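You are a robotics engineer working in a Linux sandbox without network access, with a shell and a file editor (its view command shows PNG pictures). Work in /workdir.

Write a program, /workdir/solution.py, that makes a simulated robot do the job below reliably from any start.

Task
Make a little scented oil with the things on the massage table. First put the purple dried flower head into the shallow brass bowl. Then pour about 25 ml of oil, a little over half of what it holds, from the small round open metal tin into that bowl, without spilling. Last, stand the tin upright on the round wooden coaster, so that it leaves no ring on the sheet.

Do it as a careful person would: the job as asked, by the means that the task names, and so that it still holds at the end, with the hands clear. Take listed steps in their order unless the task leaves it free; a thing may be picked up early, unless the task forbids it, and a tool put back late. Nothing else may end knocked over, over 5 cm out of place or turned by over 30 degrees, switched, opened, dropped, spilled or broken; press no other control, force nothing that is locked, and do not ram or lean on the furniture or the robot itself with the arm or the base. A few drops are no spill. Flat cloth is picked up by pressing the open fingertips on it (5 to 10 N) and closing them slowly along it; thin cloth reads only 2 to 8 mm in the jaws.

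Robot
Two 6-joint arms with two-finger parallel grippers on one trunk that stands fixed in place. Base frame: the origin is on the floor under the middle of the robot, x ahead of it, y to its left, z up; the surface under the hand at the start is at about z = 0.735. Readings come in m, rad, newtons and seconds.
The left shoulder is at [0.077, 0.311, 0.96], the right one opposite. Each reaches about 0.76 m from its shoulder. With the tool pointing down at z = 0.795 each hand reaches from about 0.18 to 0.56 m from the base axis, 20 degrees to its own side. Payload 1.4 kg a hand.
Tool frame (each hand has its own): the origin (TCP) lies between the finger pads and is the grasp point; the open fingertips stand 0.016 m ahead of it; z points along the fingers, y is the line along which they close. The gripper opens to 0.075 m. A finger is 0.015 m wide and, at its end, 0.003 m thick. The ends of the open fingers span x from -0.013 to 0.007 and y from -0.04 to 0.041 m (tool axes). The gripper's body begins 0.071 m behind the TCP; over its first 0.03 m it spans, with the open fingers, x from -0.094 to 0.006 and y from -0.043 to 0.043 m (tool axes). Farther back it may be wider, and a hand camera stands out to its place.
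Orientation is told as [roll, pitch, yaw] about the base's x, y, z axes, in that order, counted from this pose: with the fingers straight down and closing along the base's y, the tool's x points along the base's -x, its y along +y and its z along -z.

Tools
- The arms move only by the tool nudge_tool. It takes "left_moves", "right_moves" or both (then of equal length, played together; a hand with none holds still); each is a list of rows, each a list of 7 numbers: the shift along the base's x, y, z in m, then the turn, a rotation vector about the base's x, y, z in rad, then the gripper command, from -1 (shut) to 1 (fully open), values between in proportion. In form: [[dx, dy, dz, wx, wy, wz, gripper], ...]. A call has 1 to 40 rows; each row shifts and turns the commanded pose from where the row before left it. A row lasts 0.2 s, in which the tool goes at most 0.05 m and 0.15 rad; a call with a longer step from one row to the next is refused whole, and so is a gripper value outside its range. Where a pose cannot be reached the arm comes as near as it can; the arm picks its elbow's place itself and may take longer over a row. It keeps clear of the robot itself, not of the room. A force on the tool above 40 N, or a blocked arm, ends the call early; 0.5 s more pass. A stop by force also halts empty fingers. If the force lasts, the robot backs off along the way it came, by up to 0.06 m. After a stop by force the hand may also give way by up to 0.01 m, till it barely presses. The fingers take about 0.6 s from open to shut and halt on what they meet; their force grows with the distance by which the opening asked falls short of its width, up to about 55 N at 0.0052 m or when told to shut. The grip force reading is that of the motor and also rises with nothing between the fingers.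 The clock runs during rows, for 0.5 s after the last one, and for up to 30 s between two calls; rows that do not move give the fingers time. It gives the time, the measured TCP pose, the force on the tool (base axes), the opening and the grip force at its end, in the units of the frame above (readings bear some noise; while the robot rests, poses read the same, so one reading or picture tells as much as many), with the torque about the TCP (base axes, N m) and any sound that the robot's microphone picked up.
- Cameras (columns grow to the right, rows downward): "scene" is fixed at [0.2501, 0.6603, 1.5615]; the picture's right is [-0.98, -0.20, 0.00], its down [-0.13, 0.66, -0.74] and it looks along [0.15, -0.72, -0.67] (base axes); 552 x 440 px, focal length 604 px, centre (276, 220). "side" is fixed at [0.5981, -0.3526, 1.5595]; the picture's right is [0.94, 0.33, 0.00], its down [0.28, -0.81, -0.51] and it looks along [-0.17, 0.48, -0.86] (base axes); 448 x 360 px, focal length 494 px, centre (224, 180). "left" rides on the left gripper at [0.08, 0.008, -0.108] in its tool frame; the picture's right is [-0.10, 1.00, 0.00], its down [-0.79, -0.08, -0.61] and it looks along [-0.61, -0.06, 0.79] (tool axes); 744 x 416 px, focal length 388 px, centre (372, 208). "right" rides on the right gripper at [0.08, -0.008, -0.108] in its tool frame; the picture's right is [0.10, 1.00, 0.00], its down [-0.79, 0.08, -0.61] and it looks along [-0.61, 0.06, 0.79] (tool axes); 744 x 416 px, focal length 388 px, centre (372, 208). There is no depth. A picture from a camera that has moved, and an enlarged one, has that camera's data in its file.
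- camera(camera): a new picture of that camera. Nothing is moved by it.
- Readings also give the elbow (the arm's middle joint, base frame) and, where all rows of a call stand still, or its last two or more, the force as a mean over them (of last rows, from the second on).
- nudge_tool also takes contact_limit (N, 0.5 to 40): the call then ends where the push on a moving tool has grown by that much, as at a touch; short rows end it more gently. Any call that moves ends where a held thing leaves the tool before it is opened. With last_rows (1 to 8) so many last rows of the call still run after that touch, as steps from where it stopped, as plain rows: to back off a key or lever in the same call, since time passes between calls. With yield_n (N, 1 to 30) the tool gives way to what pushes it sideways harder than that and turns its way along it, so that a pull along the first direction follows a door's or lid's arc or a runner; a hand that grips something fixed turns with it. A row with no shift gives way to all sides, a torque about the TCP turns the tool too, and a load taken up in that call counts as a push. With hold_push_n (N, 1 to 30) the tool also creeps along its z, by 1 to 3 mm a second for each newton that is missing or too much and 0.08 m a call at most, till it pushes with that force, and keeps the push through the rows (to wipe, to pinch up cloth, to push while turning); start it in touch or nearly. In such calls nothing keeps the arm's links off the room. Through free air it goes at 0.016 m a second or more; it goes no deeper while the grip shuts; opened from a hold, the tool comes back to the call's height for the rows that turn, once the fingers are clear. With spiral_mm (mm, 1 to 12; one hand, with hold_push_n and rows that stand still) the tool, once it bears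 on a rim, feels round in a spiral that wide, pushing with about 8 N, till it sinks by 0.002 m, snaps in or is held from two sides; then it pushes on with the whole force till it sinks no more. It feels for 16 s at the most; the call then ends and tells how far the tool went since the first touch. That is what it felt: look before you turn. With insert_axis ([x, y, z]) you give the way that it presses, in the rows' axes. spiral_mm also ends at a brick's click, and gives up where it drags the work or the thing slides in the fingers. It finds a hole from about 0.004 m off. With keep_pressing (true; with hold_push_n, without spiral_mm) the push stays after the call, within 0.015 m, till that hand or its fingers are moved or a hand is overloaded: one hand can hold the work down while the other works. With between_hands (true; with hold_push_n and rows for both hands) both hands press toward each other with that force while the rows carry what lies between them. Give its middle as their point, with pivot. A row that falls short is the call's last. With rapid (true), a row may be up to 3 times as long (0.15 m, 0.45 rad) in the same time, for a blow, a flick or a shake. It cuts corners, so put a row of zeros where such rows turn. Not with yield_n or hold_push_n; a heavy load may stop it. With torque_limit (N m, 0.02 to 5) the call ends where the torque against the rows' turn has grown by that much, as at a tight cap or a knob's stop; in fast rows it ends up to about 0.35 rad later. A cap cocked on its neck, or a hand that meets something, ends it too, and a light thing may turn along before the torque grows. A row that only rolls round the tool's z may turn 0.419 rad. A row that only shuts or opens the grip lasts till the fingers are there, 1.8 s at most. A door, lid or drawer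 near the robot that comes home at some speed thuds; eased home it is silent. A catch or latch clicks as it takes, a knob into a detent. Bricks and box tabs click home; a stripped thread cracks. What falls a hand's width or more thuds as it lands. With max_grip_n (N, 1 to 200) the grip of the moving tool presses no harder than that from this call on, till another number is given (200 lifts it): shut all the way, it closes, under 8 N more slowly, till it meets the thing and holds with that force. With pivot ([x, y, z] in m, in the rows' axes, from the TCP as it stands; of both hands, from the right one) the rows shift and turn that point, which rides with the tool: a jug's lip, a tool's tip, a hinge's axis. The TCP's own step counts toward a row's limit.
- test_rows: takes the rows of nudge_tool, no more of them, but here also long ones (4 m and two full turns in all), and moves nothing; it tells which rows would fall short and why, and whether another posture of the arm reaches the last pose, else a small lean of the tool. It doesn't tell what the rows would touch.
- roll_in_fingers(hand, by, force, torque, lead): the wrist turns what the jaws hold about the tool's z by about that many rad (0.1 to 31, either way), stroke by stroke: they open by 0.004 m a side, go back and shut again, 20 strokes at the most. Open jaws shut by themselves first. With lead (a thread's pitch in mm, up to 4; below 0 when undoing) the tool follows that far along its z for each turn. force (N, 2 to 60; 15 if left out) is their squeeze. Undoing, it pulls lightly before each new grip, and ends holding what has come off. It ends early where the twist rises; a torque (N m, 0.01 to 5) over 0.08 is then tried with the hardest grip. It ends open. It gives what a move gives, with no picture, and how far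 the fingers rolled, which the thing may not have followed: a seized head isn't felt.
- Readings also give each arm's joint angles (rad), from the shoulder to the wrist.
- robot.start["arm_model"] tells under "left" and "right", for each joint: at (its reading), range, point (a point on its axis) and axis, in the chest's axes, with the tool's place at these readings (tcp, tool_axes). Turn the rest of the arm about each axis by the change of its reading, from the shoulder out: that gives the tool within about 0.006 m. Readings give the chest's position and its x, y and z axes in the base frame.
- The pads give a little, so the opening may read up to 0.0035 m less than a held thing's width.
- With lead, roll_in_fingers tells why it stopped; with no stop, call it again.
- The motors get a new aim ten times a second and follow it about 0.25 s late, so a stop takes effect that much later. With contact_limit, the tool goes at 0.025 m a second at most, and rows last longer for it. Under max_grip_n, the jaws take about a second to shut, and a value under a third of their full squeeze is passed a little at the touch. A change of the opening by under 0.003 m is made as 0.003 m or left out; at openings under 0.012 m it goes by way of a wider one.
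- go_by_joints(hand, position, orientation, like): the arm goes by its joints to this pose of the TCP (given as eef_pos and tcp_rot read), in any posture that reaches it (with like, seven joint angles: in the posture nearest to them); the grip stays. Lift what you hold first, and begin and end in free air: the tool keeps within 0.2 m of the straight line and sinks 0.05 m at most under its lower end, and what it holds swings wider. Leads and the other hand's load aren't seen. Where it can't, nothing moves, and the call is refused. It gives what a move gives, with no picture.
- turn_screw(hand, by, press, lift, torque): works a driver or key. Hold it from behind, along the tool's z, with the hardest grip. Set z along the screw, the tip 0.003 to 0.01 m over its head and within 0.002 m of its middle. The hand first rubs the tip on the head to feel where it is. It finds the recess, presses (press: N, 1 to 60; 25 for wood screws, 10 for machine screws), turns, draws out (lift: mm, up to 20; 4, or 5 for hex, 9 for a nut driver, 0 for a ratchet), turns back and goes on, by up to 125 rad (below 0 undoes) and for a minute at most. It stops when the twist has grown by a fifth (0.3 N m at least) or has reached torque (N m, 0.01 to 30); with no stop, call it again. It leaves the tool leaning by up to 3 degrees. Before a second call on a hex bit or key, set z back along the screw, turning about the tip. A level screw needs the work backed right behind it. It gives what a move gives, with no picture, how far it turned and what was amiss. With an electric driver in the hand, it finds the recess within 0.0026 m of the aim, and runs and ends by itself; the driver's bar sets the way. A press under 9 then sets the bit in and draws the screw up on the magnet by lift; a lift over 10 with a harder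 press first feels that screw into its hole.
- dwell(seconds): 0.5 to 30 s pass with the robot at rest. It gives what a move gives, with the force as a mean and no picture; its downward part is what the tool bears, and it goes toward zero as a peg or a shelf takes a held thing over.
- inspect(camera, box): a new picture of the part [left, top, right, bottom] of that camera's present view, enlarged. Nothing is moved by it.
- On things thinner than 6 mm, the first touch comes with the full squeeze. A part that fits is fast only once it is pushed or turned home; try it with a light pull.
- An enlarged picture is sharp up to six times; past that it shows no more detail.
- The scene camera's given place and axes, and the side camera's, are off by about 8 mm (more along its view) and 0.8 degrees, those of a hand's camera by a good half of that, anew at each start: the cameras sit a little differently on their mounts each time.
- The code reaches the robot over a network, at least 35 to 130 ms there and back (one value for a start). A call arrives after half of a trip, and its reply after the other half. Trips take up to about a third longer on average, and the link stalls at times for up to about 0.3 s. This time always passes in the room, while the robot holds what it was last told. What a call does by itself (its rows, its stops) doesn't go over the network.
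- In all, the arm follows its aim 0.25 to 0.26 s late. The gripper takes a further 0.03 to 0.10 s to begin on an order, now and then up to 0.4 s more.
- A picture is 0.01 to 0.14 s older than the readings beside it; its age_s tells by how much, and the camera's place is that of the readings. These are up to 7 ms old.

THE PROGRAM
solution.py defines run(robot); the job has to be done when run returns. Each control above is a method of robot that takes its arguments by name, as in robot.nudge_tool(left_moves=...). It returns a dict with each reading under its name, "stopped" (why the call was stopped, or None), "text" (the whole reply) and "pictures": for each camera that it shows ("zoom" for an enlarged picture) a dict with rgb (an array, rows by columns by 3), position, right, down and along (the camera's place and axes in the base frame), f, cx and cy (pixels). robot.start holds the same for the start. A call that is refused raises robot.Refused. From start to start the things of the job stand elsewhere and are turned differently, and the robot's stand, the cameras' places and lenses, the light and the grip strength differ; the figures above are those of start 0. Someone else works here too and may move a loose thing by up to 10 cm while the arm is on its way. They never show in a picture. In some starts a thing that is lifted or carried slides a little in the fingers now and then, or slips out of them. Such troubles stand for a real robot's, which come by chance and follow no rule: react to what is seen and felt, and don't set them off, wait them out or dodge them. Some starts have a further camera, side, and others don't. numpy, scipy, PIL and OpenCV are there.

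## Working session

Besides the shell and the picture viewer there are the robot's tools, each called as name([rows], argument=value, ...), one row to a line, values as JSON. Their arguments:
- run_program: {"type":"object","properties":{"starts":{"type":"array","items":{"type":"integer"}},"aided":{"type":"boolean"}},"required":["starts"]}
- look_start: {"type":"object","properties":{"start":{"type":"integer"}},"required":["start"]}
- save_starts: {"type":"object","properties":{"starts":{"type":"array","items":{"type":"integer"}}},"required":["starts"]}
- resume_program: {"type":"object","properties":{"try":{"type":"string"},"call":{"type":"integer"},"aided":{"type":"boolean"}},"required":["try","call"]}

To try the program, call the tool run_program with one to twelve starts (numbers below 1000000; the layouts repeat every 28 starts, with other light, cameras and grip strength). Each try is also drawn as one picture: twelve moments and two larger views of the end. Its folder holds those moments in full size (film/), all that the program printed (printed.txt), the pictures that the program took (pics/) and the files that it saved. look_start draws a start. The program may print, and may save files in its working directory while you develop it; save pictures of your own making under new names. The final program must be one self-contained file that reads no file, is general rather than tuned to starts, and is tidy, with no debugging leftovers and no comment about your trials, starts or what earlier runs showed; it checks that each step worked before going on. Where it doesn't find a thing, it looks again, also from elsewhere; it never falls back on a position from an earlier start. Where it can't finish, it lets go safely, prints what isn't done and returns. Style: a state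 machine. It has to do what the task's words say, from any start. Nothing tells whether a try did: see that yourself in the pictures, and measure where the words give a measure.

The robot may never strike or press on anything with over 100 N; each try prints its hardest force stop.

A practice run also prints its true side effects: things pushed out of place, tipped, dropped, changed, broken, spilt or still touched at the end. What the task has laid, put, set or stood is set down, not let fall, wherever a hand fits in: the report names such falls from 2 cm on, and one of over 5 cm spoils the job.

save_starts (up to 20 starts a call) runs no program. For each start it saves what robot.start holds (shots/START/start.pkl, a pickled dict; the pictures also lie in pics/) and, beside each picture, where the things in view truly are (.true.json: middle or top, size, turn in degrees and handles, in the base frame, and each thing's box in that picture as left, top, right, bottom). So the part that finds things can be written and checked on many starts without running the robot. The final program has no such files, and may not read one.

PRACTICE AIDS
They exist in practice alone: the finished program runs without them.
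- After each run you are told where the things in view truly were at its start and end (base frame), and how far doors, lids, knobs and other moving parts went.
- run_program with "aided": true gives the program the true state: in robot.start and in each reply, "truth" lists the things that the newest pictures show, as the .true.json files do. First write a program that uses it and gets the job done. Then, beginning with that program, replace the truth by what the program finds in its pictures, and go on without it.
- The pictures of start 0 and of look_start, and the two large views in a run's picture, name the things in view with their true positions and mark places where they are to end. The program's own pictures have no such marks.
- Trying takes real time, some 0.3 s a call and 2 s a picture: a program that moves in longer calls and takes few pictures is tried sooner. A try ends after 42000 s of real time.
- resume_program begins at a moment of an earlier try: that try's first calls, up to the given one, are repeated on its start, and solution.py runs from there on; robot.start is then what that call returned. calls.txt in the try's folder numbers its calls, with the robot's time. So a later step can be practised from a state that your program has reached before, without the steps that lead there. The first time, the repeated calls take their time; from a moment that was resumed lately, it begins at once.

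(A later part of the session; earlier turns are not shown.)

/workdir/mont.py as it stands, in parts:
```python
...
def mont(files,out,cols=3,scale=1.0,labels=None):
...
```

```bash
cd /workdir && cat ba.py; echo -----; cat ba2.py; echo ------; cat fit2.py; echo -----; cat tracks.py; echo ----; cat t1.py; echo; cat mont.py; cat base0.py
```

```text
from sol import *
import pickle,sys,scipy.sparse as sp,scipy.sparse.linalg as spl
np.set_printoptions(precision=2,suppress=True,linewidth=200)
for run in sys.argv[1:]:
 for intr in (0,1):
  st,V,C0,R0,X,ob,sg=pickle.load(open(run+'/tracks.pkl','rb'))
  W=World({h:Linkage(h,st) for h in HANDS},HANDS);K={h:W._unknowns(np.zeros(4),np.array([.05,.1,.05,.05])*(intr or 1e-5)) for h in HANDS}
  nz=[W._unknowns(np.zeros(6),[.001]*3+[.002]*3) for v in V];n=len(W.state)
  I=ob[:,0].astype(int);N=ob[:,1].astype(int);X0=X.copy();KI=np.array([K[v[0]].start for v in V])[I]
  for it in range(14):
    C=[];R=[];S=[]
    for i,(h,q) in enumerate(V):
        c,r,s=W.camera_pose(h,W.linkages[h].angles(q),C0[i],R0[i]);e=W.state[nz[i]];s[:,nz[i]]=np.eye(6);C.append(c+e[:3]);R.append(turn(e[3:])@r);S.append(s)
    C=np.array(C);R=np.array(R);S=sp.csr_matrix(np.vstack(S));k=W.state[KI[:,None]+np.arange(4)]
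    d=X[N]-C[I];y=np.einsum('nji,nj->ni',R[I],d);u=y[:,:2]/y[:,2:];r2=(u**2).sum(1,keepdims=True);r=(u*(1+k[:,:1]+k[:,1:2]*r2)+k[:,2:]-ob[:,2:4])*388/.6
    w=1/np.sqrt(1+(r**2).sum(1)/max(1.5,60*.5**it)**2);g=(388/.6*w)[:,None,None]
    Jy=np.zeros((len(I),2,3));Jy[:,0,0]=Jy[:,1,1]=1;Jy[:,:,2]=-u;Jy*=g/y[:,2,None,None]
    JX=Jy@R[I].transpose(0,2,1);Jw=np.cross(JX,d[:,None,:]);Jk=np.concatenate([u[...,None],(u*r2)[...,None],np.tile(np.eye(2),(len(I),1,1))],2)*g
    def M(J,c0,nc): m=J.shape[2];return sp.coo_matrix((J.ravel(),(np.repeat(np.arange(2*len(I)),m),np.repeat((c0[:,None]+np.arange(m))[:,None],2,1).ravel())),shape=(2*len(I),nc)).tocsr()
    J=sp.hstack([M(np.concatenate([-JX,Jw],2),I*6,len(V)*6)@S+M(Jk,KI,n),M(JX,N*3,X.size)]).tocsr()
    pw=np.r_[W.spread**-2,np.tile([1,1,.005**-2],len(X))];X0[:,2]=np.median(X[:,2]) if it>2 else .738;pr=np.r_[W.state-W.prior,(X-X0).ravel()]
    dx=-np.linalg.solve((J.T@J+sp.diags(pw)).toarray(),J.T@(r*w[:,None]).ravel()+pw*pr);W.state+=dx[:n];X+=dx[n:].reshape(-1,3)
  print(run,intr,'res',round(np.median(np.linalg.norm(r,axis=1))*.6,3),'z',np.median(X[:,2]).round(4),'slope',np.degrees(np.linalg.lstsq(np.c_[X[:,:2],X[:,0]*0+1],X[:,2])[0][:2]),'nz',np.std([W.state[s] for s in nz],0)*1e3)
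  for h in HANDS: print('  ',h,np.degrees(W.state[W.offsets[h]]),W.state[W.mounts[h]]*1e3,'K%',W.state[K[h]]*100,np.degrees(W.state[W.sag[h]]))
  for kind in('flower','coaster','bowl'):
    E=[]
    for i,kk,T,l,cov,fu in sg:
        if kk!=kind: continue
        k=W.state[K[V[i][0]]];u=l[:2]/l[2]-k[2:];u=u/(1+k[0]+k[1]*(u@u));ray=R[i]@np.r_[u,1];t=(T[2]-C[i][2])/ray[2];E.append(np.r_[(C[i]+t*ray-T)[:2]*1e3,(l[2]/((T-C[i])@R[i])[2]-1)*100,cov[2,2]**.5/l[2]*100])
    print('     ',kind,np.median(E,0),np.std(E,0))
-----
from sol import *
import pickle,sys,scipy.sparse as sp
# free poses anchored on truth -> quadratic form over all pose errors
for run in sys.argv[1:]:
  st,V,C0,R0,X,ob,sg=pickle.load(open(run+'/tracks.pkl','rb'));n=6*len(V)
  I=ob[:,0].astype(int);N=ob[:,1].astype(int);X0=X.copy();C=C0.copy();R=R0.copy();X0[:,2]=.738
  for it in range(18):
    d=X[N]-C[I];y=np.einsum('nji,nj->ni',R[I],d);u=y[:,:2]/y[:,2:];r=(u-ob[:,2:4])*388/.6
    w=1/np.sqrt(1+(r**2).sum(1)/max(1.5,60*.5**it)**2);g=(388/.6*w)[:,None,None]
    Jy=np.zeros((len(I),2,3));Jy[:,0,0]=Jy[:,1,1]=1;Jy[:,:,2]=-u;Jy*=g/y[:,2,None,None]
    JX=Jy@R[I].transpose(0,2,1);Jw=np.cross(JX,d[:,None,:])
    def M(J,c0,nc): m=J.shape[2];return sp.coo_matrix((J.ravel(),(np.repeat(np.arange(2*len(I)),m),np.repeat((c0[:,None]+np.arange(m))[:,None],2,1).ravel())),shape=(2*len(I),nc)).tocsr()
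    J=sp.hstack([M(np.concatenate([-JX,Jw],2),I*6,n),M(JX,N*3,X.size)]).tocsr()
    pw=np.r_[np.zeros(n),np.tile([1,1,.006**-2],len(X))];H=(J.T@J+sp.diags(pw)).toarray();b=J.T@(r*w[:,None]).ravel()+pw*np.r_[np.zeros(n),(X-X0).ravel()];E={}
    for i,k,T,l,cov,fu in sg:
        e=(T-C[i])@R[i]-l;A=R[i].T@np.hstack([-np.eye(3),cross_matrix(T-C[i])]);Wt=np.linalg.inv(cov+.0004**2*np.eye(3));Wt/=1+e@Wt@e/max(2,100*.5**it)**2;s=slice(6*i,6*i+6);H[s,s]+=A.T@Wt@A;b[s]+=A.T@Wt@e
        a=unit(T-C[i]);sd=unit(np.cross(UP,a));E.setdefault(k,[]).append(np.array([a,sd,np.cross(a,sd)])@R[i]@-e*1e3)
    dx=-np.linalg.solve(H+10*np.eye(len(H)),b);dc=dx[:n].reshape(-1,6);C+=dc[:,:3];R=turn(dc[:,3:])@R;X+=dx[n:].reshape(-1,3)
  Hs=H[:n,:n]-H[:n,n:]@np.linalg.solve(H[n:,n:],H[n:,:n])
  print(run,np.median(X[:,2]),np.degrees(np.linalg.lstsq(np.c_[X[:,:2],X[:,0]*0+1],X[:,2])[0][:2]),{k:(np.median(v,0).round(2),np.std(v,0).round(2)) for k,v in E.items()})
  pickle.dump((st,V,C0,R0,C,R,Hs),open(run+'/poses.pkl','wb'))
------
from sol import *
import pickle,sys
from scipy.optimize import minimize
np.set_printoptions(precision=2,suppress=True,linewidth=200)
D=[]
for run in sys.argv[1:]:
    st,V,C0,R0,C,R,H=pickle.load(open(run+'/poses.pkl','rb'));G={};prev={};n=len(V)
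    y=np.c_[C-C0,turn_vector(R@R0.transpose(0,2,1))].ravel()
    for i,(h,q) in enumerate(V):
        L=Linkage(h,st);q=L.angles(q);p,Q,pts,ax=L.forward(q);c=(C0[i]+C[i])/2;J=np.vstack([np.cross(ax,c-pts).T,ax.T]);tau=L.gravity_torque(q);dq=np.tanh((q-prev.get(h,q))/.02);prev[h]=q
        rot=lambda o,A:np.vstack([np.cross(A.T,c-o).T,A]);tr=lambda A:np.vstack([A,0*A]);g={}
        for j in range(6):
            g[f'off{j}']=J[:,j:j+1];g[f'play{j}']=J[:,j:j+1]*dq[j];g[f'gain{j}']=J[:,j:j+1]*(q[j]-[0,.5,1.5,.8,1.57,0][j]);g[f'wave{j}']=J[:,j:j+1]*[np.sin(2*q[j]),np.cos(2*q[j])]
            g[f'rand{j}']=J[:,j:j+1]*np.eye(n)[i]
            if j: g[f'sag{j}']=J[:,j:j+1]*tau[j]
        g.update(mt=tr(R0[i][:,:2]),mz=tr(R0[i][:,2:]),mr=rot(c,R0[i]),bt=tr(np.eye(3)),br=rot(pts[0],np.eye(3)[:,:2]),tcprot=rot(p,Q),wrot=rot(p,np.eye(3)),link=tr(unit(np.diff(pts[:5],axis=0)).T),
          twist=np.hstack([rot(pts[j],np.array([unit(pts[j+1]-pts[j]),np.cross(ax[j],unit(pts[j+1]-pts[j]))]).T) for j in(1,2,3)]))
        for k,v in g.items(): G.setdefault(k,[]).append(np.hstack([v*(h=='left'),v*(h=='right')]))
    G={k:np.vstack(v) for k,v in G.items()};D.append((y,np.linalg.inv(H+np.eye(len(H))),G,{k:v@v.T for k,v in G.items()}))
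keys=list(G)
def nll(x):
    t=0;g=np.zeros(len(x))
    for y,S,G,K in D:
        M=S*np.exp(2*x[-1])+sum(K[k]*np.exp(2*x[i]) for i,k in enumerate(keys));Mi=np.linalg.inv(M);a=Mi@y;t+=y@a+np.linalg.slogdet(M)[1];B=Mi-np.outer(a,a)
        g+=2*np.exp(2*x)*np.array([(B*K[k]).sum() for k in keys]+[(B*S).sum()])
    return t,g
r=minimize(nll,np.r_[np.full(len(keys),-6.),0],jac=True,method='L-BFGS-B',bounds=[(-12,1)]*(len(keys)+1));x=r.x;print('noise scale',np.exp(x[-1]))
for i,k in enumerate(keys):
    z=x.copy();z[i]=-14;dl=nll(z)[0]-r.fun
    if dl>1: print(k,'sd',round(np.exp(x[i])*1e3,2),'dchi',round(dl,1),np.hstack([np.exp(2*x[i])*G[k].T@np.linalg.solve(S*np.exp(2*x[-1])+sum(K[kk]*np.exp(2*x[j]) for j,kk in enumerate(keys)),y) for y,S,G,K in D])[:18]*1e3 if 'rand' not in k else '')
-----
import sys,pickle,numpy as np,cv2
from base0 import *
from scipy.optimize import least_squares
from scipy.sparse import lil_matrix,coo_matrix
import scipy.sparse.linalg as spl, scipy.sparse as sp
np.set_printoptions(precision=2,suppress=True,linewidth=200)
Z=.738;BS=.002;PROF=[(.035,0),(.048,.006),(.056,.016),(.06,.03),(.059,.042),(.056,.052)]
def cam(p): 
    R=np.array([p['right'],p['down'],p['along']]).T;u,_,v=np.linalg.svd(R);return np.array(p['position']),u@v
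def feats(p):
    c,R=cam(p);K=np.array([[p['f'],0,p['cx']-.5],[0,p['f'],p['cy']-.5],[0,0,1]]);s=.0009
    A=np.array([[s,0,.1-c[0]],[0,s,-.75-c[1]],[0,0,Z-c[2]]]);H=K@R.T@A
    rgb=p['rgb'];g=cv2.cvtColor(rgb,cv2.COLOR_RGB2GRAY)
    f=cv2.GaussianBlur(rgb.astype(np.float32),(0,0),1.5)+1;ref=np.median(f[g>np.median(g)],0);n=f/ref
    ok=((n.max(2)/n.min(2)<1.25)&(n.mean(2)>.5)).astype(np.uint8);ok=cv2.morphologyEx(ok,cv2.MORPH_CLOSE,np.ones((5,5)))
    sz=(900,1500);fl=cv2.WARP_INVERSE_MAP|cv2.INTER_LINEAR
    o=cv2.warpPerspective(np.log(g.astype(np.float32)+5),H,sz,flags=fl);m=cv2.warpPerspective(ok,H,sz,flags=cv2.WARP_INVERSE_MAP)
    mf=m.astype(np.float32);o=(o-cv2.GaussianBlur(o*mf,(0,0),14)/(cv2.GaussianBlur(mf,(0,0),14)+1e-4))*mf
    o=np.clip(128+o*500,0,255).astype(np.uint8);m=cv2.erode(m,np.ones((15,15)))
    sift=cv2.SIFT_create(1500,contrastThreshold=.03,edgeThreshold=8);kp=sift.detect(o,m)
    kp=list({k.pt:k for k in kp if 2.5<k.size<20}.values())
    for k in kp:k.angle=0
    kp,d=sift.compute(o,kp);xy=np.array([k.pt for k in kp]);uv=np.c_[xy,np.ones(len(xy))]@H.T
    return xy*s+[.1,-.75],(uv[:,:2]/uv[:,2:]-K[:2,2])/p['f'],d
def main(run):
    L=pickle.load(open(run+'/log.pkl','rb'))
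    V=[(c,p,L[0][1],None) for c,p in L[0][1]['pictures'].items() if c in('left','right')]
    V+=[(e[1],e[3]['pictures'][e[1]],e[4],e[3]['truth']) for e in L if e[0]=='pic' and e[2] is None]
    F=[feats(v[1]) for v in V];par={}
    def find(a):
        while par.setdefault(a,a)!=a:a=par[a]
        return a
    bf=cv2.BFMatcher()
    for i in range(len(V)):
        for j in range(i):
            m=[a for a,b in bf.knnMatch(F[i][2],F[j][2],k=2) if a.distance<.7*b.distance and np.linalg.norm(F[i][0][a.queryIdx]-F[j][0][a.trainIdx])<.1]
            if len(m)<12: continue
            H,inl=cv2.findHomography(F[i][0][[a.queryIdx for a in m]],F[j][0][[a.trainIdx for a in m]],cv2.RANSAC,.002)
            if inl is None or inl.sum()<10: continue
            for a,k in zip(m,inl.ravel()):
                if k: par[find((i,a.queryIdx))]=find((j,a.trainIdx))
    tr={}
    for a in list(par):tr.setdefault(find(a),[]).append(a)
    tr=[t for t in tr.values() if len(t)>=4 and len({a[0] for a in t})==len(t)]
    X=[np.r_[np.mean([F[i][0][k] for i,k in t],0),Z] for t in tr];W=[[0.01,0.01,1/.003]]*len(X)
    ob=[(i,n,*F[i][1][k],1/.6) for n,t in enumerate(tr) for i,k in t]
    C=np.array([cam(v[1])[0] for v in V]);R=np.array([cam(v[1])[1] for v in V]);C0=C.copy();R0=R.copy()
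    import sol
    T={t['name']:np.array(t['centre']) for t in L[0][1]['truth']};sg=[]
    for i,v in enumerate(V):
        vw=sol.View(v[0],v[1])
        for k,name in(('flower','dried flower head'),('coaster','wooden coaster'),('bowl','singing bowl')):
            for b in sol.find_blobs(vw,k,T[name][2]):
                f=np.linalg.norm(b.place-T[name])<.12 and sol.fit_outline(vw,k,b.hull,b.place)
                if f: sg.append((i,k,T[name],*f,b.fullness));break
    st={k:v for k,v in L[0][1].items() if k!='pictures'}
    pickle.dump((st,[(v[0],v[2][v[0]+'_joint angles']) for v in V],C,R,np.array(X),np.array(ob),sg),open(run+'/tracks.pkl','wb'))
for r in sys.argv[1:]: main(r)
----
from sol import *
import pickle,json,base0
np.set_printoptions(precision=2,suppress=True,linewidth=200)
NAMES={'dried flower head':'flower','singing bowl':'bowl','empty balm tin':'tin','wooden coaster':'coaster','howlite stone':'stone'}
if __name__=='__main__':
  for s in range(18):
    d=pickle.load(open(f'shots/{s}/start.pkl','rb'))
    for h in HANDS:
        L=Linkage(h,d);q=L.angles(d[h+'_joint angles']);p,R,_,_=L.forward(q);P,Q=base0.pose(d,h)
        assert np.abs(p-P).max()<.001 and np.abs(R-Q).max()<.004 and np.abs(L.inverse(p,R)-q).max()<1e-6,(s,h,p-P,R-Q)
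    line=f'{s}'
    for c,p in d['pictures'].items():
        T={NAMES[t['name']]:t for t in json.load(open(f'shots/{s}/pics/000_{c}.true.json'))['things'] if t['name'] in NAMES}
        v=View(c,p);line+=f' |{c[:2]}'
        for k in SHAPES:
            B=find_blobs(v,k,.735+SHAPES[k].middle)
            if not B and 'box' in T.get(k,{}) and c not in HANDS: line+=f' {k}:MISS'
            for b in B:
                e=np.linalg.norm(b.place-T[k]['centre']) if k in T else 0
                if e>.06: line+=f' {k}:FALSE{b.place[:2]}{b.fullness:.1f}'
                else: line+=f' {k[0]}{b.fullness:.1f}'+('' if k=='tin' or fit_outline(v,k,b.hull,b.place) else 'x')
    print(line)

import sys
from PIL import Image,ImageDraw
def mont(files,out,cols=3,scale=1.0,labels=None):
    ims=[Image.open(f).convert('RGB') if isinstance(f,str) else f for f in files]
    w=int(max(i.width for i in ims)*scale);h=int(max(i.height for i in ims)*scale)
    rows=(len(ims)+cols-1)//cols
    M=Image.new('RGB',(w*cols,h*rows))
    for k,i in enumerate(ims):
        i=i.resize((int(i.width*scale),int(i.height*scale)),Image.LANCZOS)
        ImageDraw.Draw(i).text((3,3),labels[k] if labels else (files[k][-40:] if isinstance(files[k],str) else str(k)),fill=(0,255,0))
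        M.paste(i,((k%cols)*w,(k//cols)*h))
    M.save(out)
if __name__=='__main__':
    mont(sys.argv[4:],sys.argv[1],int(sys.argv[2]),float(sys.argv[3]))
import numpy as np, pickle, time
from scipy.spatial.transform import Rotation as Rot
DOWN=np.diag([-1.,1,-1])
def rv(v): return Rot.from_rotvec(v).as_matrix()
def lg(R): return Rot.from_matrix(R).as_rotvec()
def toolR(yaw,lean,roll=0):
    return rv([0,0,yaw])@rv([roll,0,0])@rv([0,-lean,0])@DOWN
def pose(r,h):
    return np.array(r[h+'_eef_pos']),Rot.from_euler('xyz',r[h+'_tcp_rot']).as_matrix()@DOWN
def fk(m,q):
    R=np.eye(3);t=np.zeros(3);pts=[];ax=[]
    for p,a,q0,qq in zip(m['point'],m['axis'],m['at'],q):
        p=np.array(p);a=np.array(a)
        pts.append(R@p+t);ax.append(R@a)
        if np.linalg.norm(a)<.5: continue
        r=rv(a/np.linalg.norm(a)*(qq-q0))
        t=t+R@(p-r@p);R=R@r
    o=np.array([0,0,.96])
    return R@np.array(m['tcp'])+t+o,R@np.array(m['tool_axes']).T,np.array(pts)+o,np.array(ax)
def ik(m,p,R):
    q=np.array(m['at']);rg=np.array(m['range'])
    for i in range(60):
        P,Q,pts,ax=fk(m,q)
        e=np.r_[p-P,.2*lg(R@Q.T)]
        if np.linalg.norm(e)<1e-4: return q
        J=np.vstack([np.cross(ax,P-pts).T,.2*ax.T])
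        d=J.T@np.linalg.solve(J@J.T+1e-5*np.eye(6),e)
        q=np.clip(q+d/max(1,np.abs(d).max()/.3),rg[:,0]+.05*(rg[:,1]>0),rg[:,1]-.05*(rg[:,1]>0))
    return None
class Bot:
    def __init__(s,robot):
        s.r=robot;s.last=robot.start;s.log=[('start',robot.start)]
        s.cmd={h:pose(robot.start,h) for h in('left','right')};s.g={'left':1,'right':1}
    def move(s,h,p,R,g=None,v=.03,w=.1,**k):
        if g is not None:s.g[h]=g
        p0,R0=s.cmd[h];d=np.r_[p-p0,lg(R@R0.T)]
        n=int(max(1,np.ceil(np.linalg.norm(d[:3])/v),np.ceil(np.linalg.norm(d[3:])/w)))
        rows=[list(map(float,d/n))+[s.g[h]]]*n
        for i in range(0,n,40):
            s.last=s.r.nudge_tool(**{h+'_moves':rows[i:i+40]},**k)
        s.cmd[h]=(np.array(p),R)
        P,Q=pose(s.last,h)
        print(h,'t',s.last['time'],np.round(p,3),'err',np.round((P-p)*1e3,1),np.round(np.degrees(lg(Q@R.T)),2),s.last[h+'_contact_force'],s.last[h+'_grip_width'],s.last[h+'_grip_force'],s.last['stopped'])
        s.log.append(('move',h,p,R,s.last))
    def pic(s,c,box=None):
        r=s.r.camera(camera=c) if box is None else s.r.inspect(camera=c,box=[int(b) for b in box])
        s.log.append(('pic',c,box,r,s.last));s.truth=r.get('truth')
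        return list(r['pictures'].values())[0]
    def save(s): pickle.dump(s.log,open('log.pkl','wb'))
def proj(pic,X):
    d=np.asarray(X)-pic['position'];z=d@pic['along']
    return np.stack([pic['cx']+pic['f']*(d@pic['right'])/z,pic['cy']+pic['f']*(d@pic['down'])/z],-1)
```

```bash
cd /workdir && cat runs/005_start4/dev.txt | cut -c1-260; ls runs/005_start4 runs/005_start4/pics | head -120
```

```text
scene 3 57 [array([-2.3,  9.7,  0.2]), array([-5.2,  7.3,  0.2]), array([ 1.6, 12.2,  0.2])] 
right 6 57 [array([4.3, 6.5, 0.3]), array([1.9, 4.4, 0.3]), array([7.3, 8.4, 0.3])] [ 0.1  0.   0.1  0.5 -0.2  0.8]
left 9 57 [array([3.5, 2.7, 0.1]), array([1.3, 1.5, 0.1]), array([6. , 3.6, 0.1])] [ 0.1 -0.5 -0.3 -0.  -0.6  2.6]
side 12 57 [array([ 4.3,  1.6, -0. ]), array([ 2.9,  0.3, -0. ]), array([ 5.8,  2.4, -0. ])] 
left 15 57 [array([-1. , -1.1, -0.5]), array([-2.1, -2.8, -0.5]), array([ 0.2,  0.5, -0.5])] [ 0.6 -0.4 -0.3  0.7  0.6  2.7]
left 17 57 [array([-3.6, -1.6, -0.5]), array([-4.2, -3.1, -0.5]), array([-3.1,  0.4, -0.5])] [ 0.6 -0.4 -0.4  1.1  0.7  2.5]
left 20 57 [array([-4.7, -2.3, -0.4]), array([-5.1, -3.7, -0.4]), array([-4.6, -0.3, -0.4])] [ 0.5 -0.5 -0.2  1.1  0.8  2.5]
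left 23 57 [array([-3.5, -2.4, -0.1]), array([-3.7, -4. , -0.1]), array([-3.5, -0.3, -0.1])] [ 0.4 -0.7 -0.1  0.9  0.7  2.4]
left 25 57 [array([-4.4, -2.3,  0.5]), array([-4.8, -3.7,  0.5]), array([-4.4, -0.4,  0.5])] [ 0.5 -0.6 -0.3  1.2  0.7  2.4]
left 25 57 [] [ 0.5 -0.6 -0.3  1.2  0.7  2.4]
flower 0.0229 3.0 {'name': 'dried flower head', 'centre': [0.359, 0.226, 0.745], 'size': [0.026, 0.024, 0.02], 'yaw': 51.0, 'tilt': 0, 'foot_top_z': [0.735, 0.755]}
left 25 57 [] [ 0.5 -0.6 -0.3  1.2  0.7  2.4]
in hand [-4.5  1.6  9.4] 0.0229
left 26 57 [array([-5. , -2.1,  0.3])] [ 0.5 -0.6 -0.3  1.2  0.8  2.4]
left 26 57 [] [ 0.5 -0.6 -0.3  1.2  0.8  2.4]
{'name': 'dried flower head', 'centre': [0.384, -0.017, 0.753], 'size': [0.026, 0.024, 0.02], 'yaw': 11.0, 'tilt': 12, 'foot_top_z': [0.739, 0.766]}
left 26 57 [] [ 0.5 -0.6 -0.3  1.2  0.8  2.4]
{'name': 'dried flower head', 'centre': [0.386, -0.019, 0.749], 'size': [0.026, 0.024, 0.02], 'yaw': 12.0, 'tilt': 0, 'foot_top_z': [0.739, 0.759]}
right 28 57 [array([-7. , -2. , -0.2]), array([-8.1, -2.4, -0.2]), array([-34.1, 244.3,  -4.2])] [-0.9 -0.5  0.2  1.6 -0.7 -1. ]
right 29 57 [array([-8. , -2.8, -0.2]), array([-9.5, -3.5, -0.2]), array([-34.6, 243.5,  -4.2])] [-0.9 -0.5  0.1  2.  -0.7 -0.8]
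-39 is not a number from 0 to 416
right 31 57 [array([-8. , -2. , -0.5]), array([-9.7, -2.1, -0.5]), array([-34.8, 244. ,  -4.5])] [-0.8 -0.5  0.3  1.6 -1.  -0.9]
right 32 57 [array([-8.5, -2.1, -0.5]), array([-10.5,  -2.2,  -0.5]), array([-35.1, 243.7,  -4.5])] [-0.7 -0.5  0.3  1.6 -0.9 -0.8]
right 32 57 [array([-8.5, -2.1, -0.5]), array([-10.5,  -2.2,  -0.5])] [-0.7 -0.5  0.3  1.6 -0.9 -0.8]
right 32 57 [array([-8.5, -2.1, -0.5]), array([-10.5,  -2.2,  -0.5])] [-0.7 -0.5  0.3  1.6 -0.9 -0.8]
lean 0.35
right 32 57 [] [-0.7 -0.5  0.3  1.6 -0.9 -0.8]
right 32 57 [] [-0.7 -0.5  0.3  1.6 -0.9 -0.8]
{'name': 'empty balm tin', 'centre': [0.356, -0.191, 0.748], 'size': [0.06, 0.06, 0.026], 'yaw': -146.0, 'tilt': 0, 'foot_top_z': [0.735, 0.761]} [0.8, 0.8, 1.3]
right 32 57 [] [-0.7 -0.5  0.3  1.6 -0.9 -0.8]
tin 0.0589 15.7 {'name': 'empty balm tin', 'centre': [0.357, -0.193, 0.748], 'size': [0.06, 0.06, 0.026], 'yaw': -146.0, 'tilt': 0, 'foot_top_z': [0.735, 0.761]}
hold [-5.7 -2.1  7. ]
left 32 57 [array([-10.5,  -2.2,  -0.5])] [ 0.2 -0.6  0.   1.2  0.8  2.2]
right 32 57 [] [-0.7 -0.5  0.3  1.6 -0.9 -0.8]
carry 153.8 0.34 [-1.9 -5.4  6.1] 3 ["right joints allow a turn about the tool's z of", "left joints allow a turn about the tool's z of", 'left_mean force', 'right_mean force']
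right 32 57 [] [-0.7 -0.5  0.3  1.6 -0.9 -0.8]
tilt14 159.1 13.66 [-1.2 -6.   4.1] 11 ["right joints allow a turn about the tool's z of", "left joints allow a turn about the tool's z of", 'left_mean force', 'right_mean force']
right 32 57 [] [-0.7 -0.5  0.3  1.6 -0.9 -0.8]
tilt18 166.8 17.56 [-0.8 -6.3  3.5] 15 ["right joints allow a turn about the tool's z of", "left joints allow a turn about the tool's z of", 'left_mean force', 'right_mean force']
right 32 57 [] [-0.7 -0.5  0.3  1.6 -0.9 -0.8]
tilt22 174.5 21.62 [-1.5 -5.   3.7] 19 ["right joints allow a turn about the tool's z of", "left joints allow a turn about the tool's z of", 'left_mean force', 'right_mean force']
right 32 57 [] [-0.7 -0.5  0.3  1.6 -0.9 -0.8]
tilt0 185.8 0.4 [-0.6 -5.3  7.2] 2 ["right joints allow a turn about the tool's z of", "left joints allow a turn about the tool's z of", 'left_mean force', 'right_mean force']
right 32 57 [] [-0.7 -0.5  0.3  1.6 -0.9 -0.8]
tilt26 198.0 25.23 [-2.2 -6.   2.3] 22 ["right joints allow a turn about the tool's z of", "left joints allow a turn about the tool's z of", 'left_mean force', 'right_mean force']
right 32 57 [] [-0.7 -0.5  0.3  1.6 -0.9 -0.8]
tilt0 210.1 0.21 [-0.8 -5.6  7.3] 3 ["right joints allow a turn about the tool's z of", "left joints allow a turn about the tool's z of", 'left_mean force', 'right_mean force']
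right 32 57 [] [-0.7 -0.5  0.3  1.6 -0.9 -0.8]
tilt31 223.2 30.19 [-1.5 -6.1  1.5] 27 ["right joints allow a turn about the tool's z of", "left joints allow a turn about the tool's z of", 'left_mean force', 'right_mean force']
right 32 57 [] [-0.7 -0.5  0.3  1.6 -0.9 -0.8]
tilt0 236.4 0.43 [-0.6 -5.7  7.2] 2 ["right joints allow a turn about the tool's z of", "left joints allow a turn about the tool's z of", 'left_mean force', 'right_mean force']
right 32 57 [] [-0.7 -0.5  0.3  1.6 -0.9 -0.8]
over 260.0 0.03 [-5.7  1.7  5.6] 3 ["right joints allow a turn about the tool's z of", "left joints allow a turn about the tool's z of", 'left_mean force', 'right_mean force']
right 32 57 [] [-0.7 -0.5  0.3  1.6 -0.9 -0.8]
down 262.9 0.77 [-5.2  1.1  6. ] 4 ["right joints allow a turn about the tool's z of", "left joints allow a turn about the tool's z of", 'left_mean force', 'right_mean force']
{'name': 'empty balm tin', 'centre': [0.478, -0.224, 0.767], 'size': [0.06, 0.06, 0.026], 'yaw': -159.0, 'tilt': 4, 'foot_top_z': [0.752, 0.782]}
right 32 57 [] [-0.7 -0.5  0.3  1.6 -0.9 -0.8]
{'name': 'empty balm tin', 'centre': [0.477, -0.223, 0.766], 'size': [0.06, 0.06, 0.026], 'yaw': -160.0, 'tilt': 0, 'foot_top_z': [0.753, 0.779]} {'name': 'wooden coaster', 'centre': [0.489, -0.225, 0.744], 'size': [0.062, 0.062, 0.018], 'yaw': 61.0, 'tilt': 0
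runs/005_start4:
calls.txt
dev.txt
film
film.png
pics
printed.txt
solution.py
tin.pkl

runs/005_start4/pics:
000_left.json
000_left.png
000_right.json
000_right.png
000_scene.json
000_scene.png
000_side.json
000_side.png
004_left.json
004_left.png
007_left.json
007_left.png
010_left.json
010_left.png
012_left.json
012_left.png
017_left.json
017_left.png
030_left.json
030_left.png
035_left.json
035_left.png
039_left.json
039_left.png
045_left.json
045_left.png
049_left.json
049_left.png
055_right.json
055_right.png
056_zoom.json
056_zoom.png
058_right.json
058_right.png
061_right.json
061_right.png
062_zoom.json
062_zoom.png
064_right.json
064_right.png
065_zoom.json
065_zoom.png
069_right.json
069_right.png
070_zoom.json
070_zoom.png
075_right.json
075_right.png
076_zoom.json
076_zoom.png
085_right.json
085_right.png
086_zoom.json
086_zoom.png
099_right.json
099_right.png
100_zoom.json
100_zoom.png
105_right.json
105_right.png
106_zoom.json
106_zoom.png
116_left.json
116_left.png
117_right.json
117_right.png
118_zoom.json
118_zoom.png
119_zoom.json
119_zoom.png
120_zoom.json
120_zoom.png
124_right.json
124_right.png
125_zoom.json
125_zoom.png
126_zoom.json
126_zoom.png
127_zoom.json
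127_zoom.png
130_right.json
130_right.png
131_zoom.json
131_zoom.png
132_zoom.json
132_zoom.png
133_zoom.json
133_zoom.png
137_right.json
137_right.png
138_zoom.json
138_zoom.png
139_zoom.json
139_zoom.png
140_zoom.json
140_zoom.png
144_right.json
144_right.png
145_zoom.json
145_zoom.png
146_zoom.json
146_zoom.png
147_zoom.json
147_zoom.png
151_right.json
151_right.png
152_zoom.json
152_zoom.png
153_zoom.json
```

```bash
cd /workdir && cat > tinm.py <<'E'
import pickle,sys
from mont import mont
from PIL import Image
run,cam=sys.argv[1:3]
L=[e for e in pickle.load(open(run+'/tin.pkl','rb')) if e['cam']==cam]
ims=[]
for e in L:
    im=Image.fromarray(e['pic']['rgb']);print(e['tag'],im.size,round(e['pic']['f']),e['truth']['tilt']);im.thumbnail((400,400));ims.append(im)
mont(ims,sys.argv[3],4,1,[f"{e['tag']} {e['truth']['tilt']}" for e in L])
E
python3 tinm.py runs/005_start4 right m1.png
```

```text
table (744, 416) 2061 0
table (744, 416) 1213 0
table (744, 416) 1294 0
table (744, 416) 1232 0
table (744, 416) 1270 0
hover (744, 416) 737 0
low (744, 416) 656 0
grip (744, 416) 667 0
carry (744, 416) 650 3
tilt14 (744, 416) 640 11
tilt18 (744, 416) 640 15
tilt22 (744, 416) 640 19
tilt0 (744, 416) 653 2
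tilt26 (744, 416) 638 22
tilt0 (744, 416) 653 3
tilt31 (744, 416) 633 27
tilt0 (744, 416) 653 2
over (744, 416) 661 3
down (744, 416) 664 4
end (744, 416) 1630 0
```

View /workdir/m1.png

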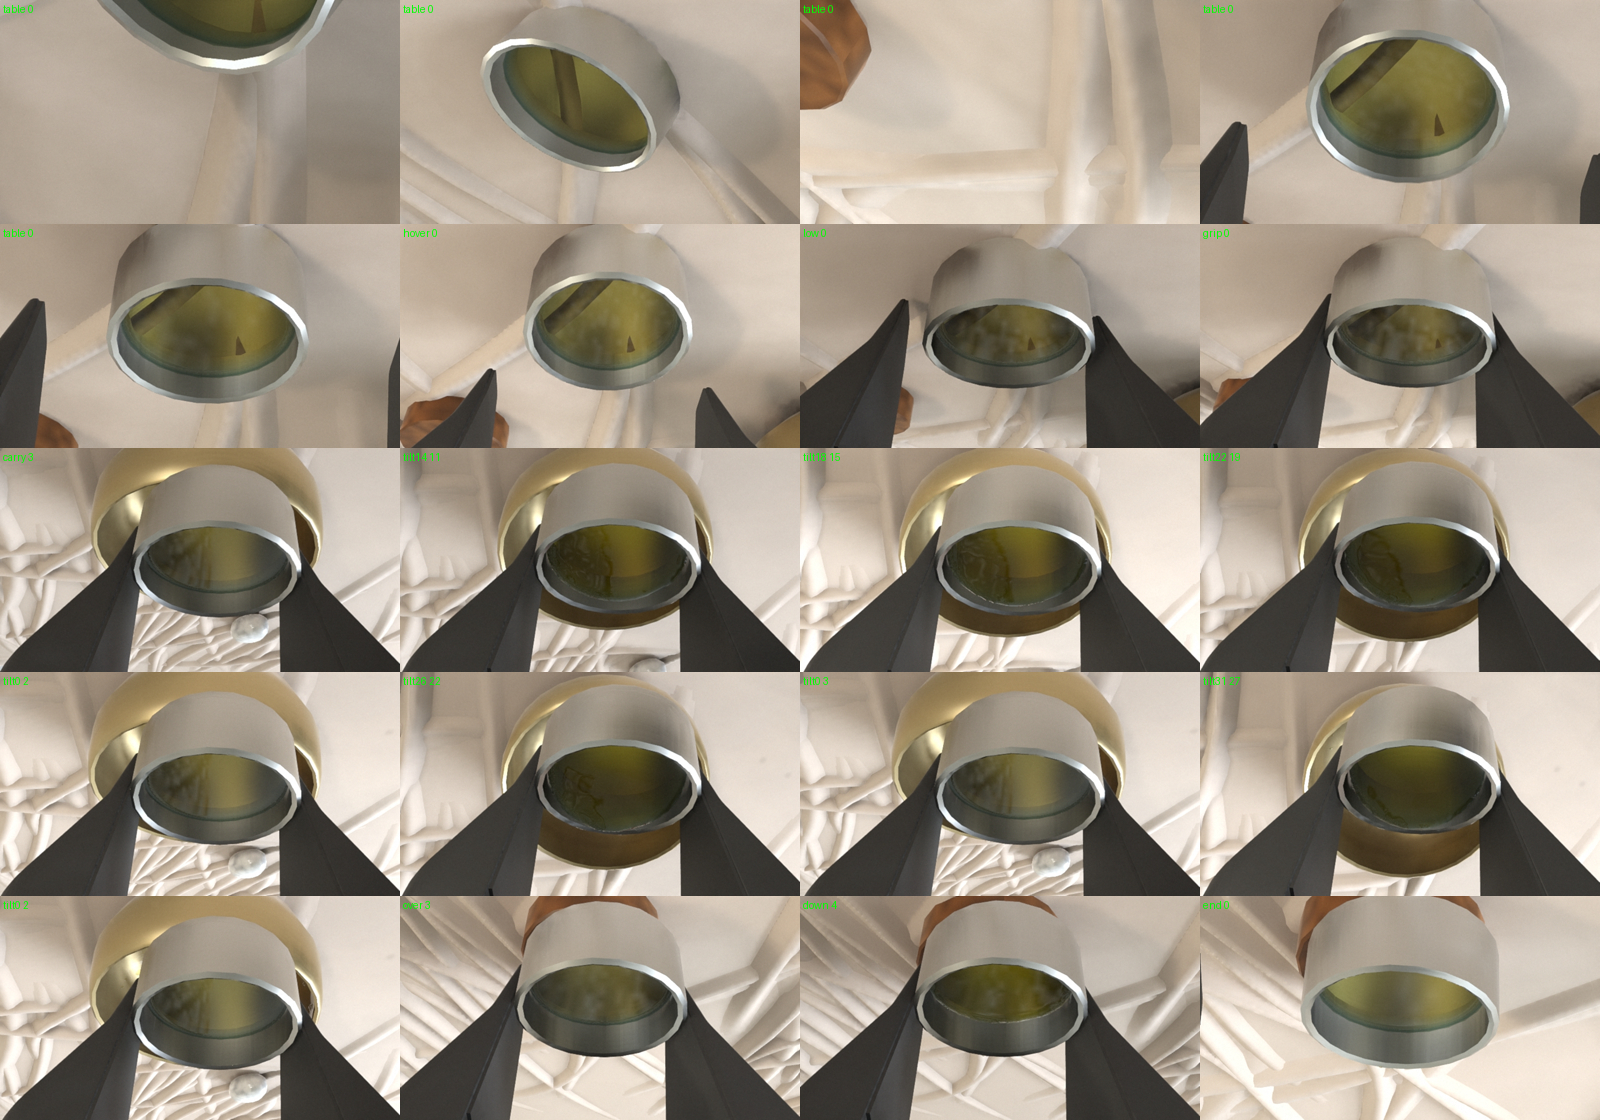

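```bash
cd /workdir && python3 tinm.py runs/005_start4 left m1.png && python3 - <<'E'
import pickle
from mont import mont
from PIL import Image
L=[e for e in pickle.load(open('runs/005_start4/tin.pkl','rb')) if e['cam']=='right']
I=[8,12,14,15,16,19]
mont([Image.fromarray(L[i]['pic']['rgb']) for i in I],'m2.png',2,1,[L[i]['tag'] for i in I])
E
```

```text
carry (744, 416) 1754 3
tilt14 (744, 416) 1735 11
tilt18 (744, 416) 1716 15
tilt22 (744, 416) 1716 19
tilt0 (744, 416) 1754 2
tilt26 (744, 416) 1716 22
tilt0 (744, 416) 1773 3
tilt31 (744, 416) 1698 27
tilt0 (744, 416) 1754 2
over (744, 416) 2521 3
down (744, 416) 2561 4
```

View /workdir/m1.png

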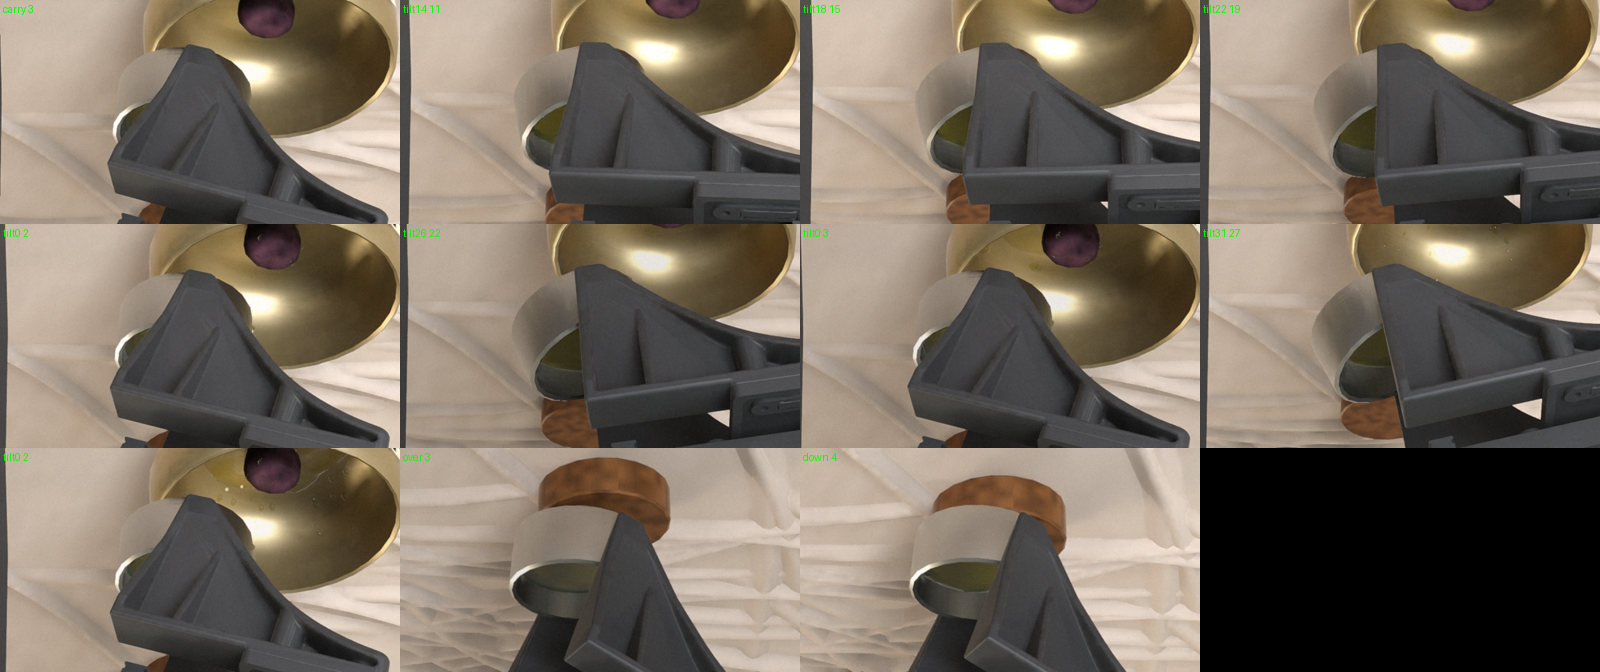

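View /workdir/m2.png

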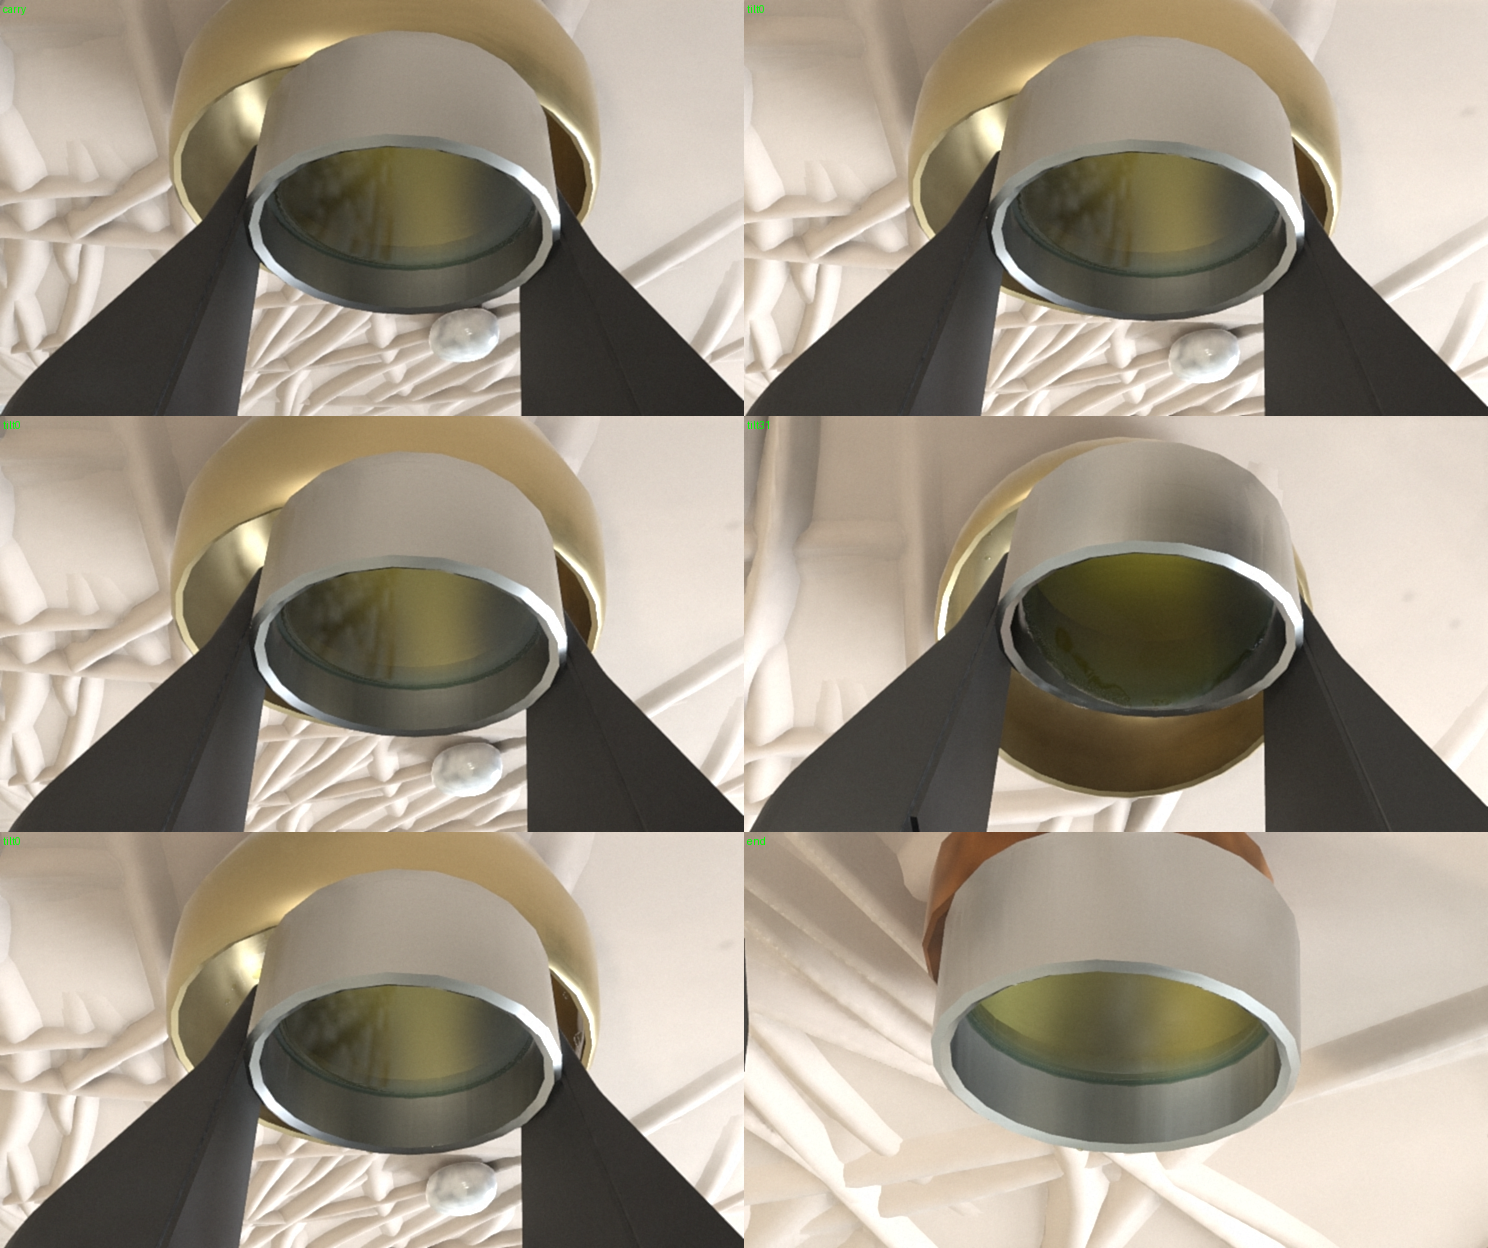

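```bash
cd /workdir && python3 tinm.py runs/005_start9 right m1.png >/dev/null; python3 tinm.py runs/005_start9 left m2.png > /dev/null;  python3 tinm.py runs/005_start9 scene m3.png >/dev/null; python3 mont.py m2.png 1 1 m2.png m3.png
```

```text
(no output)
```

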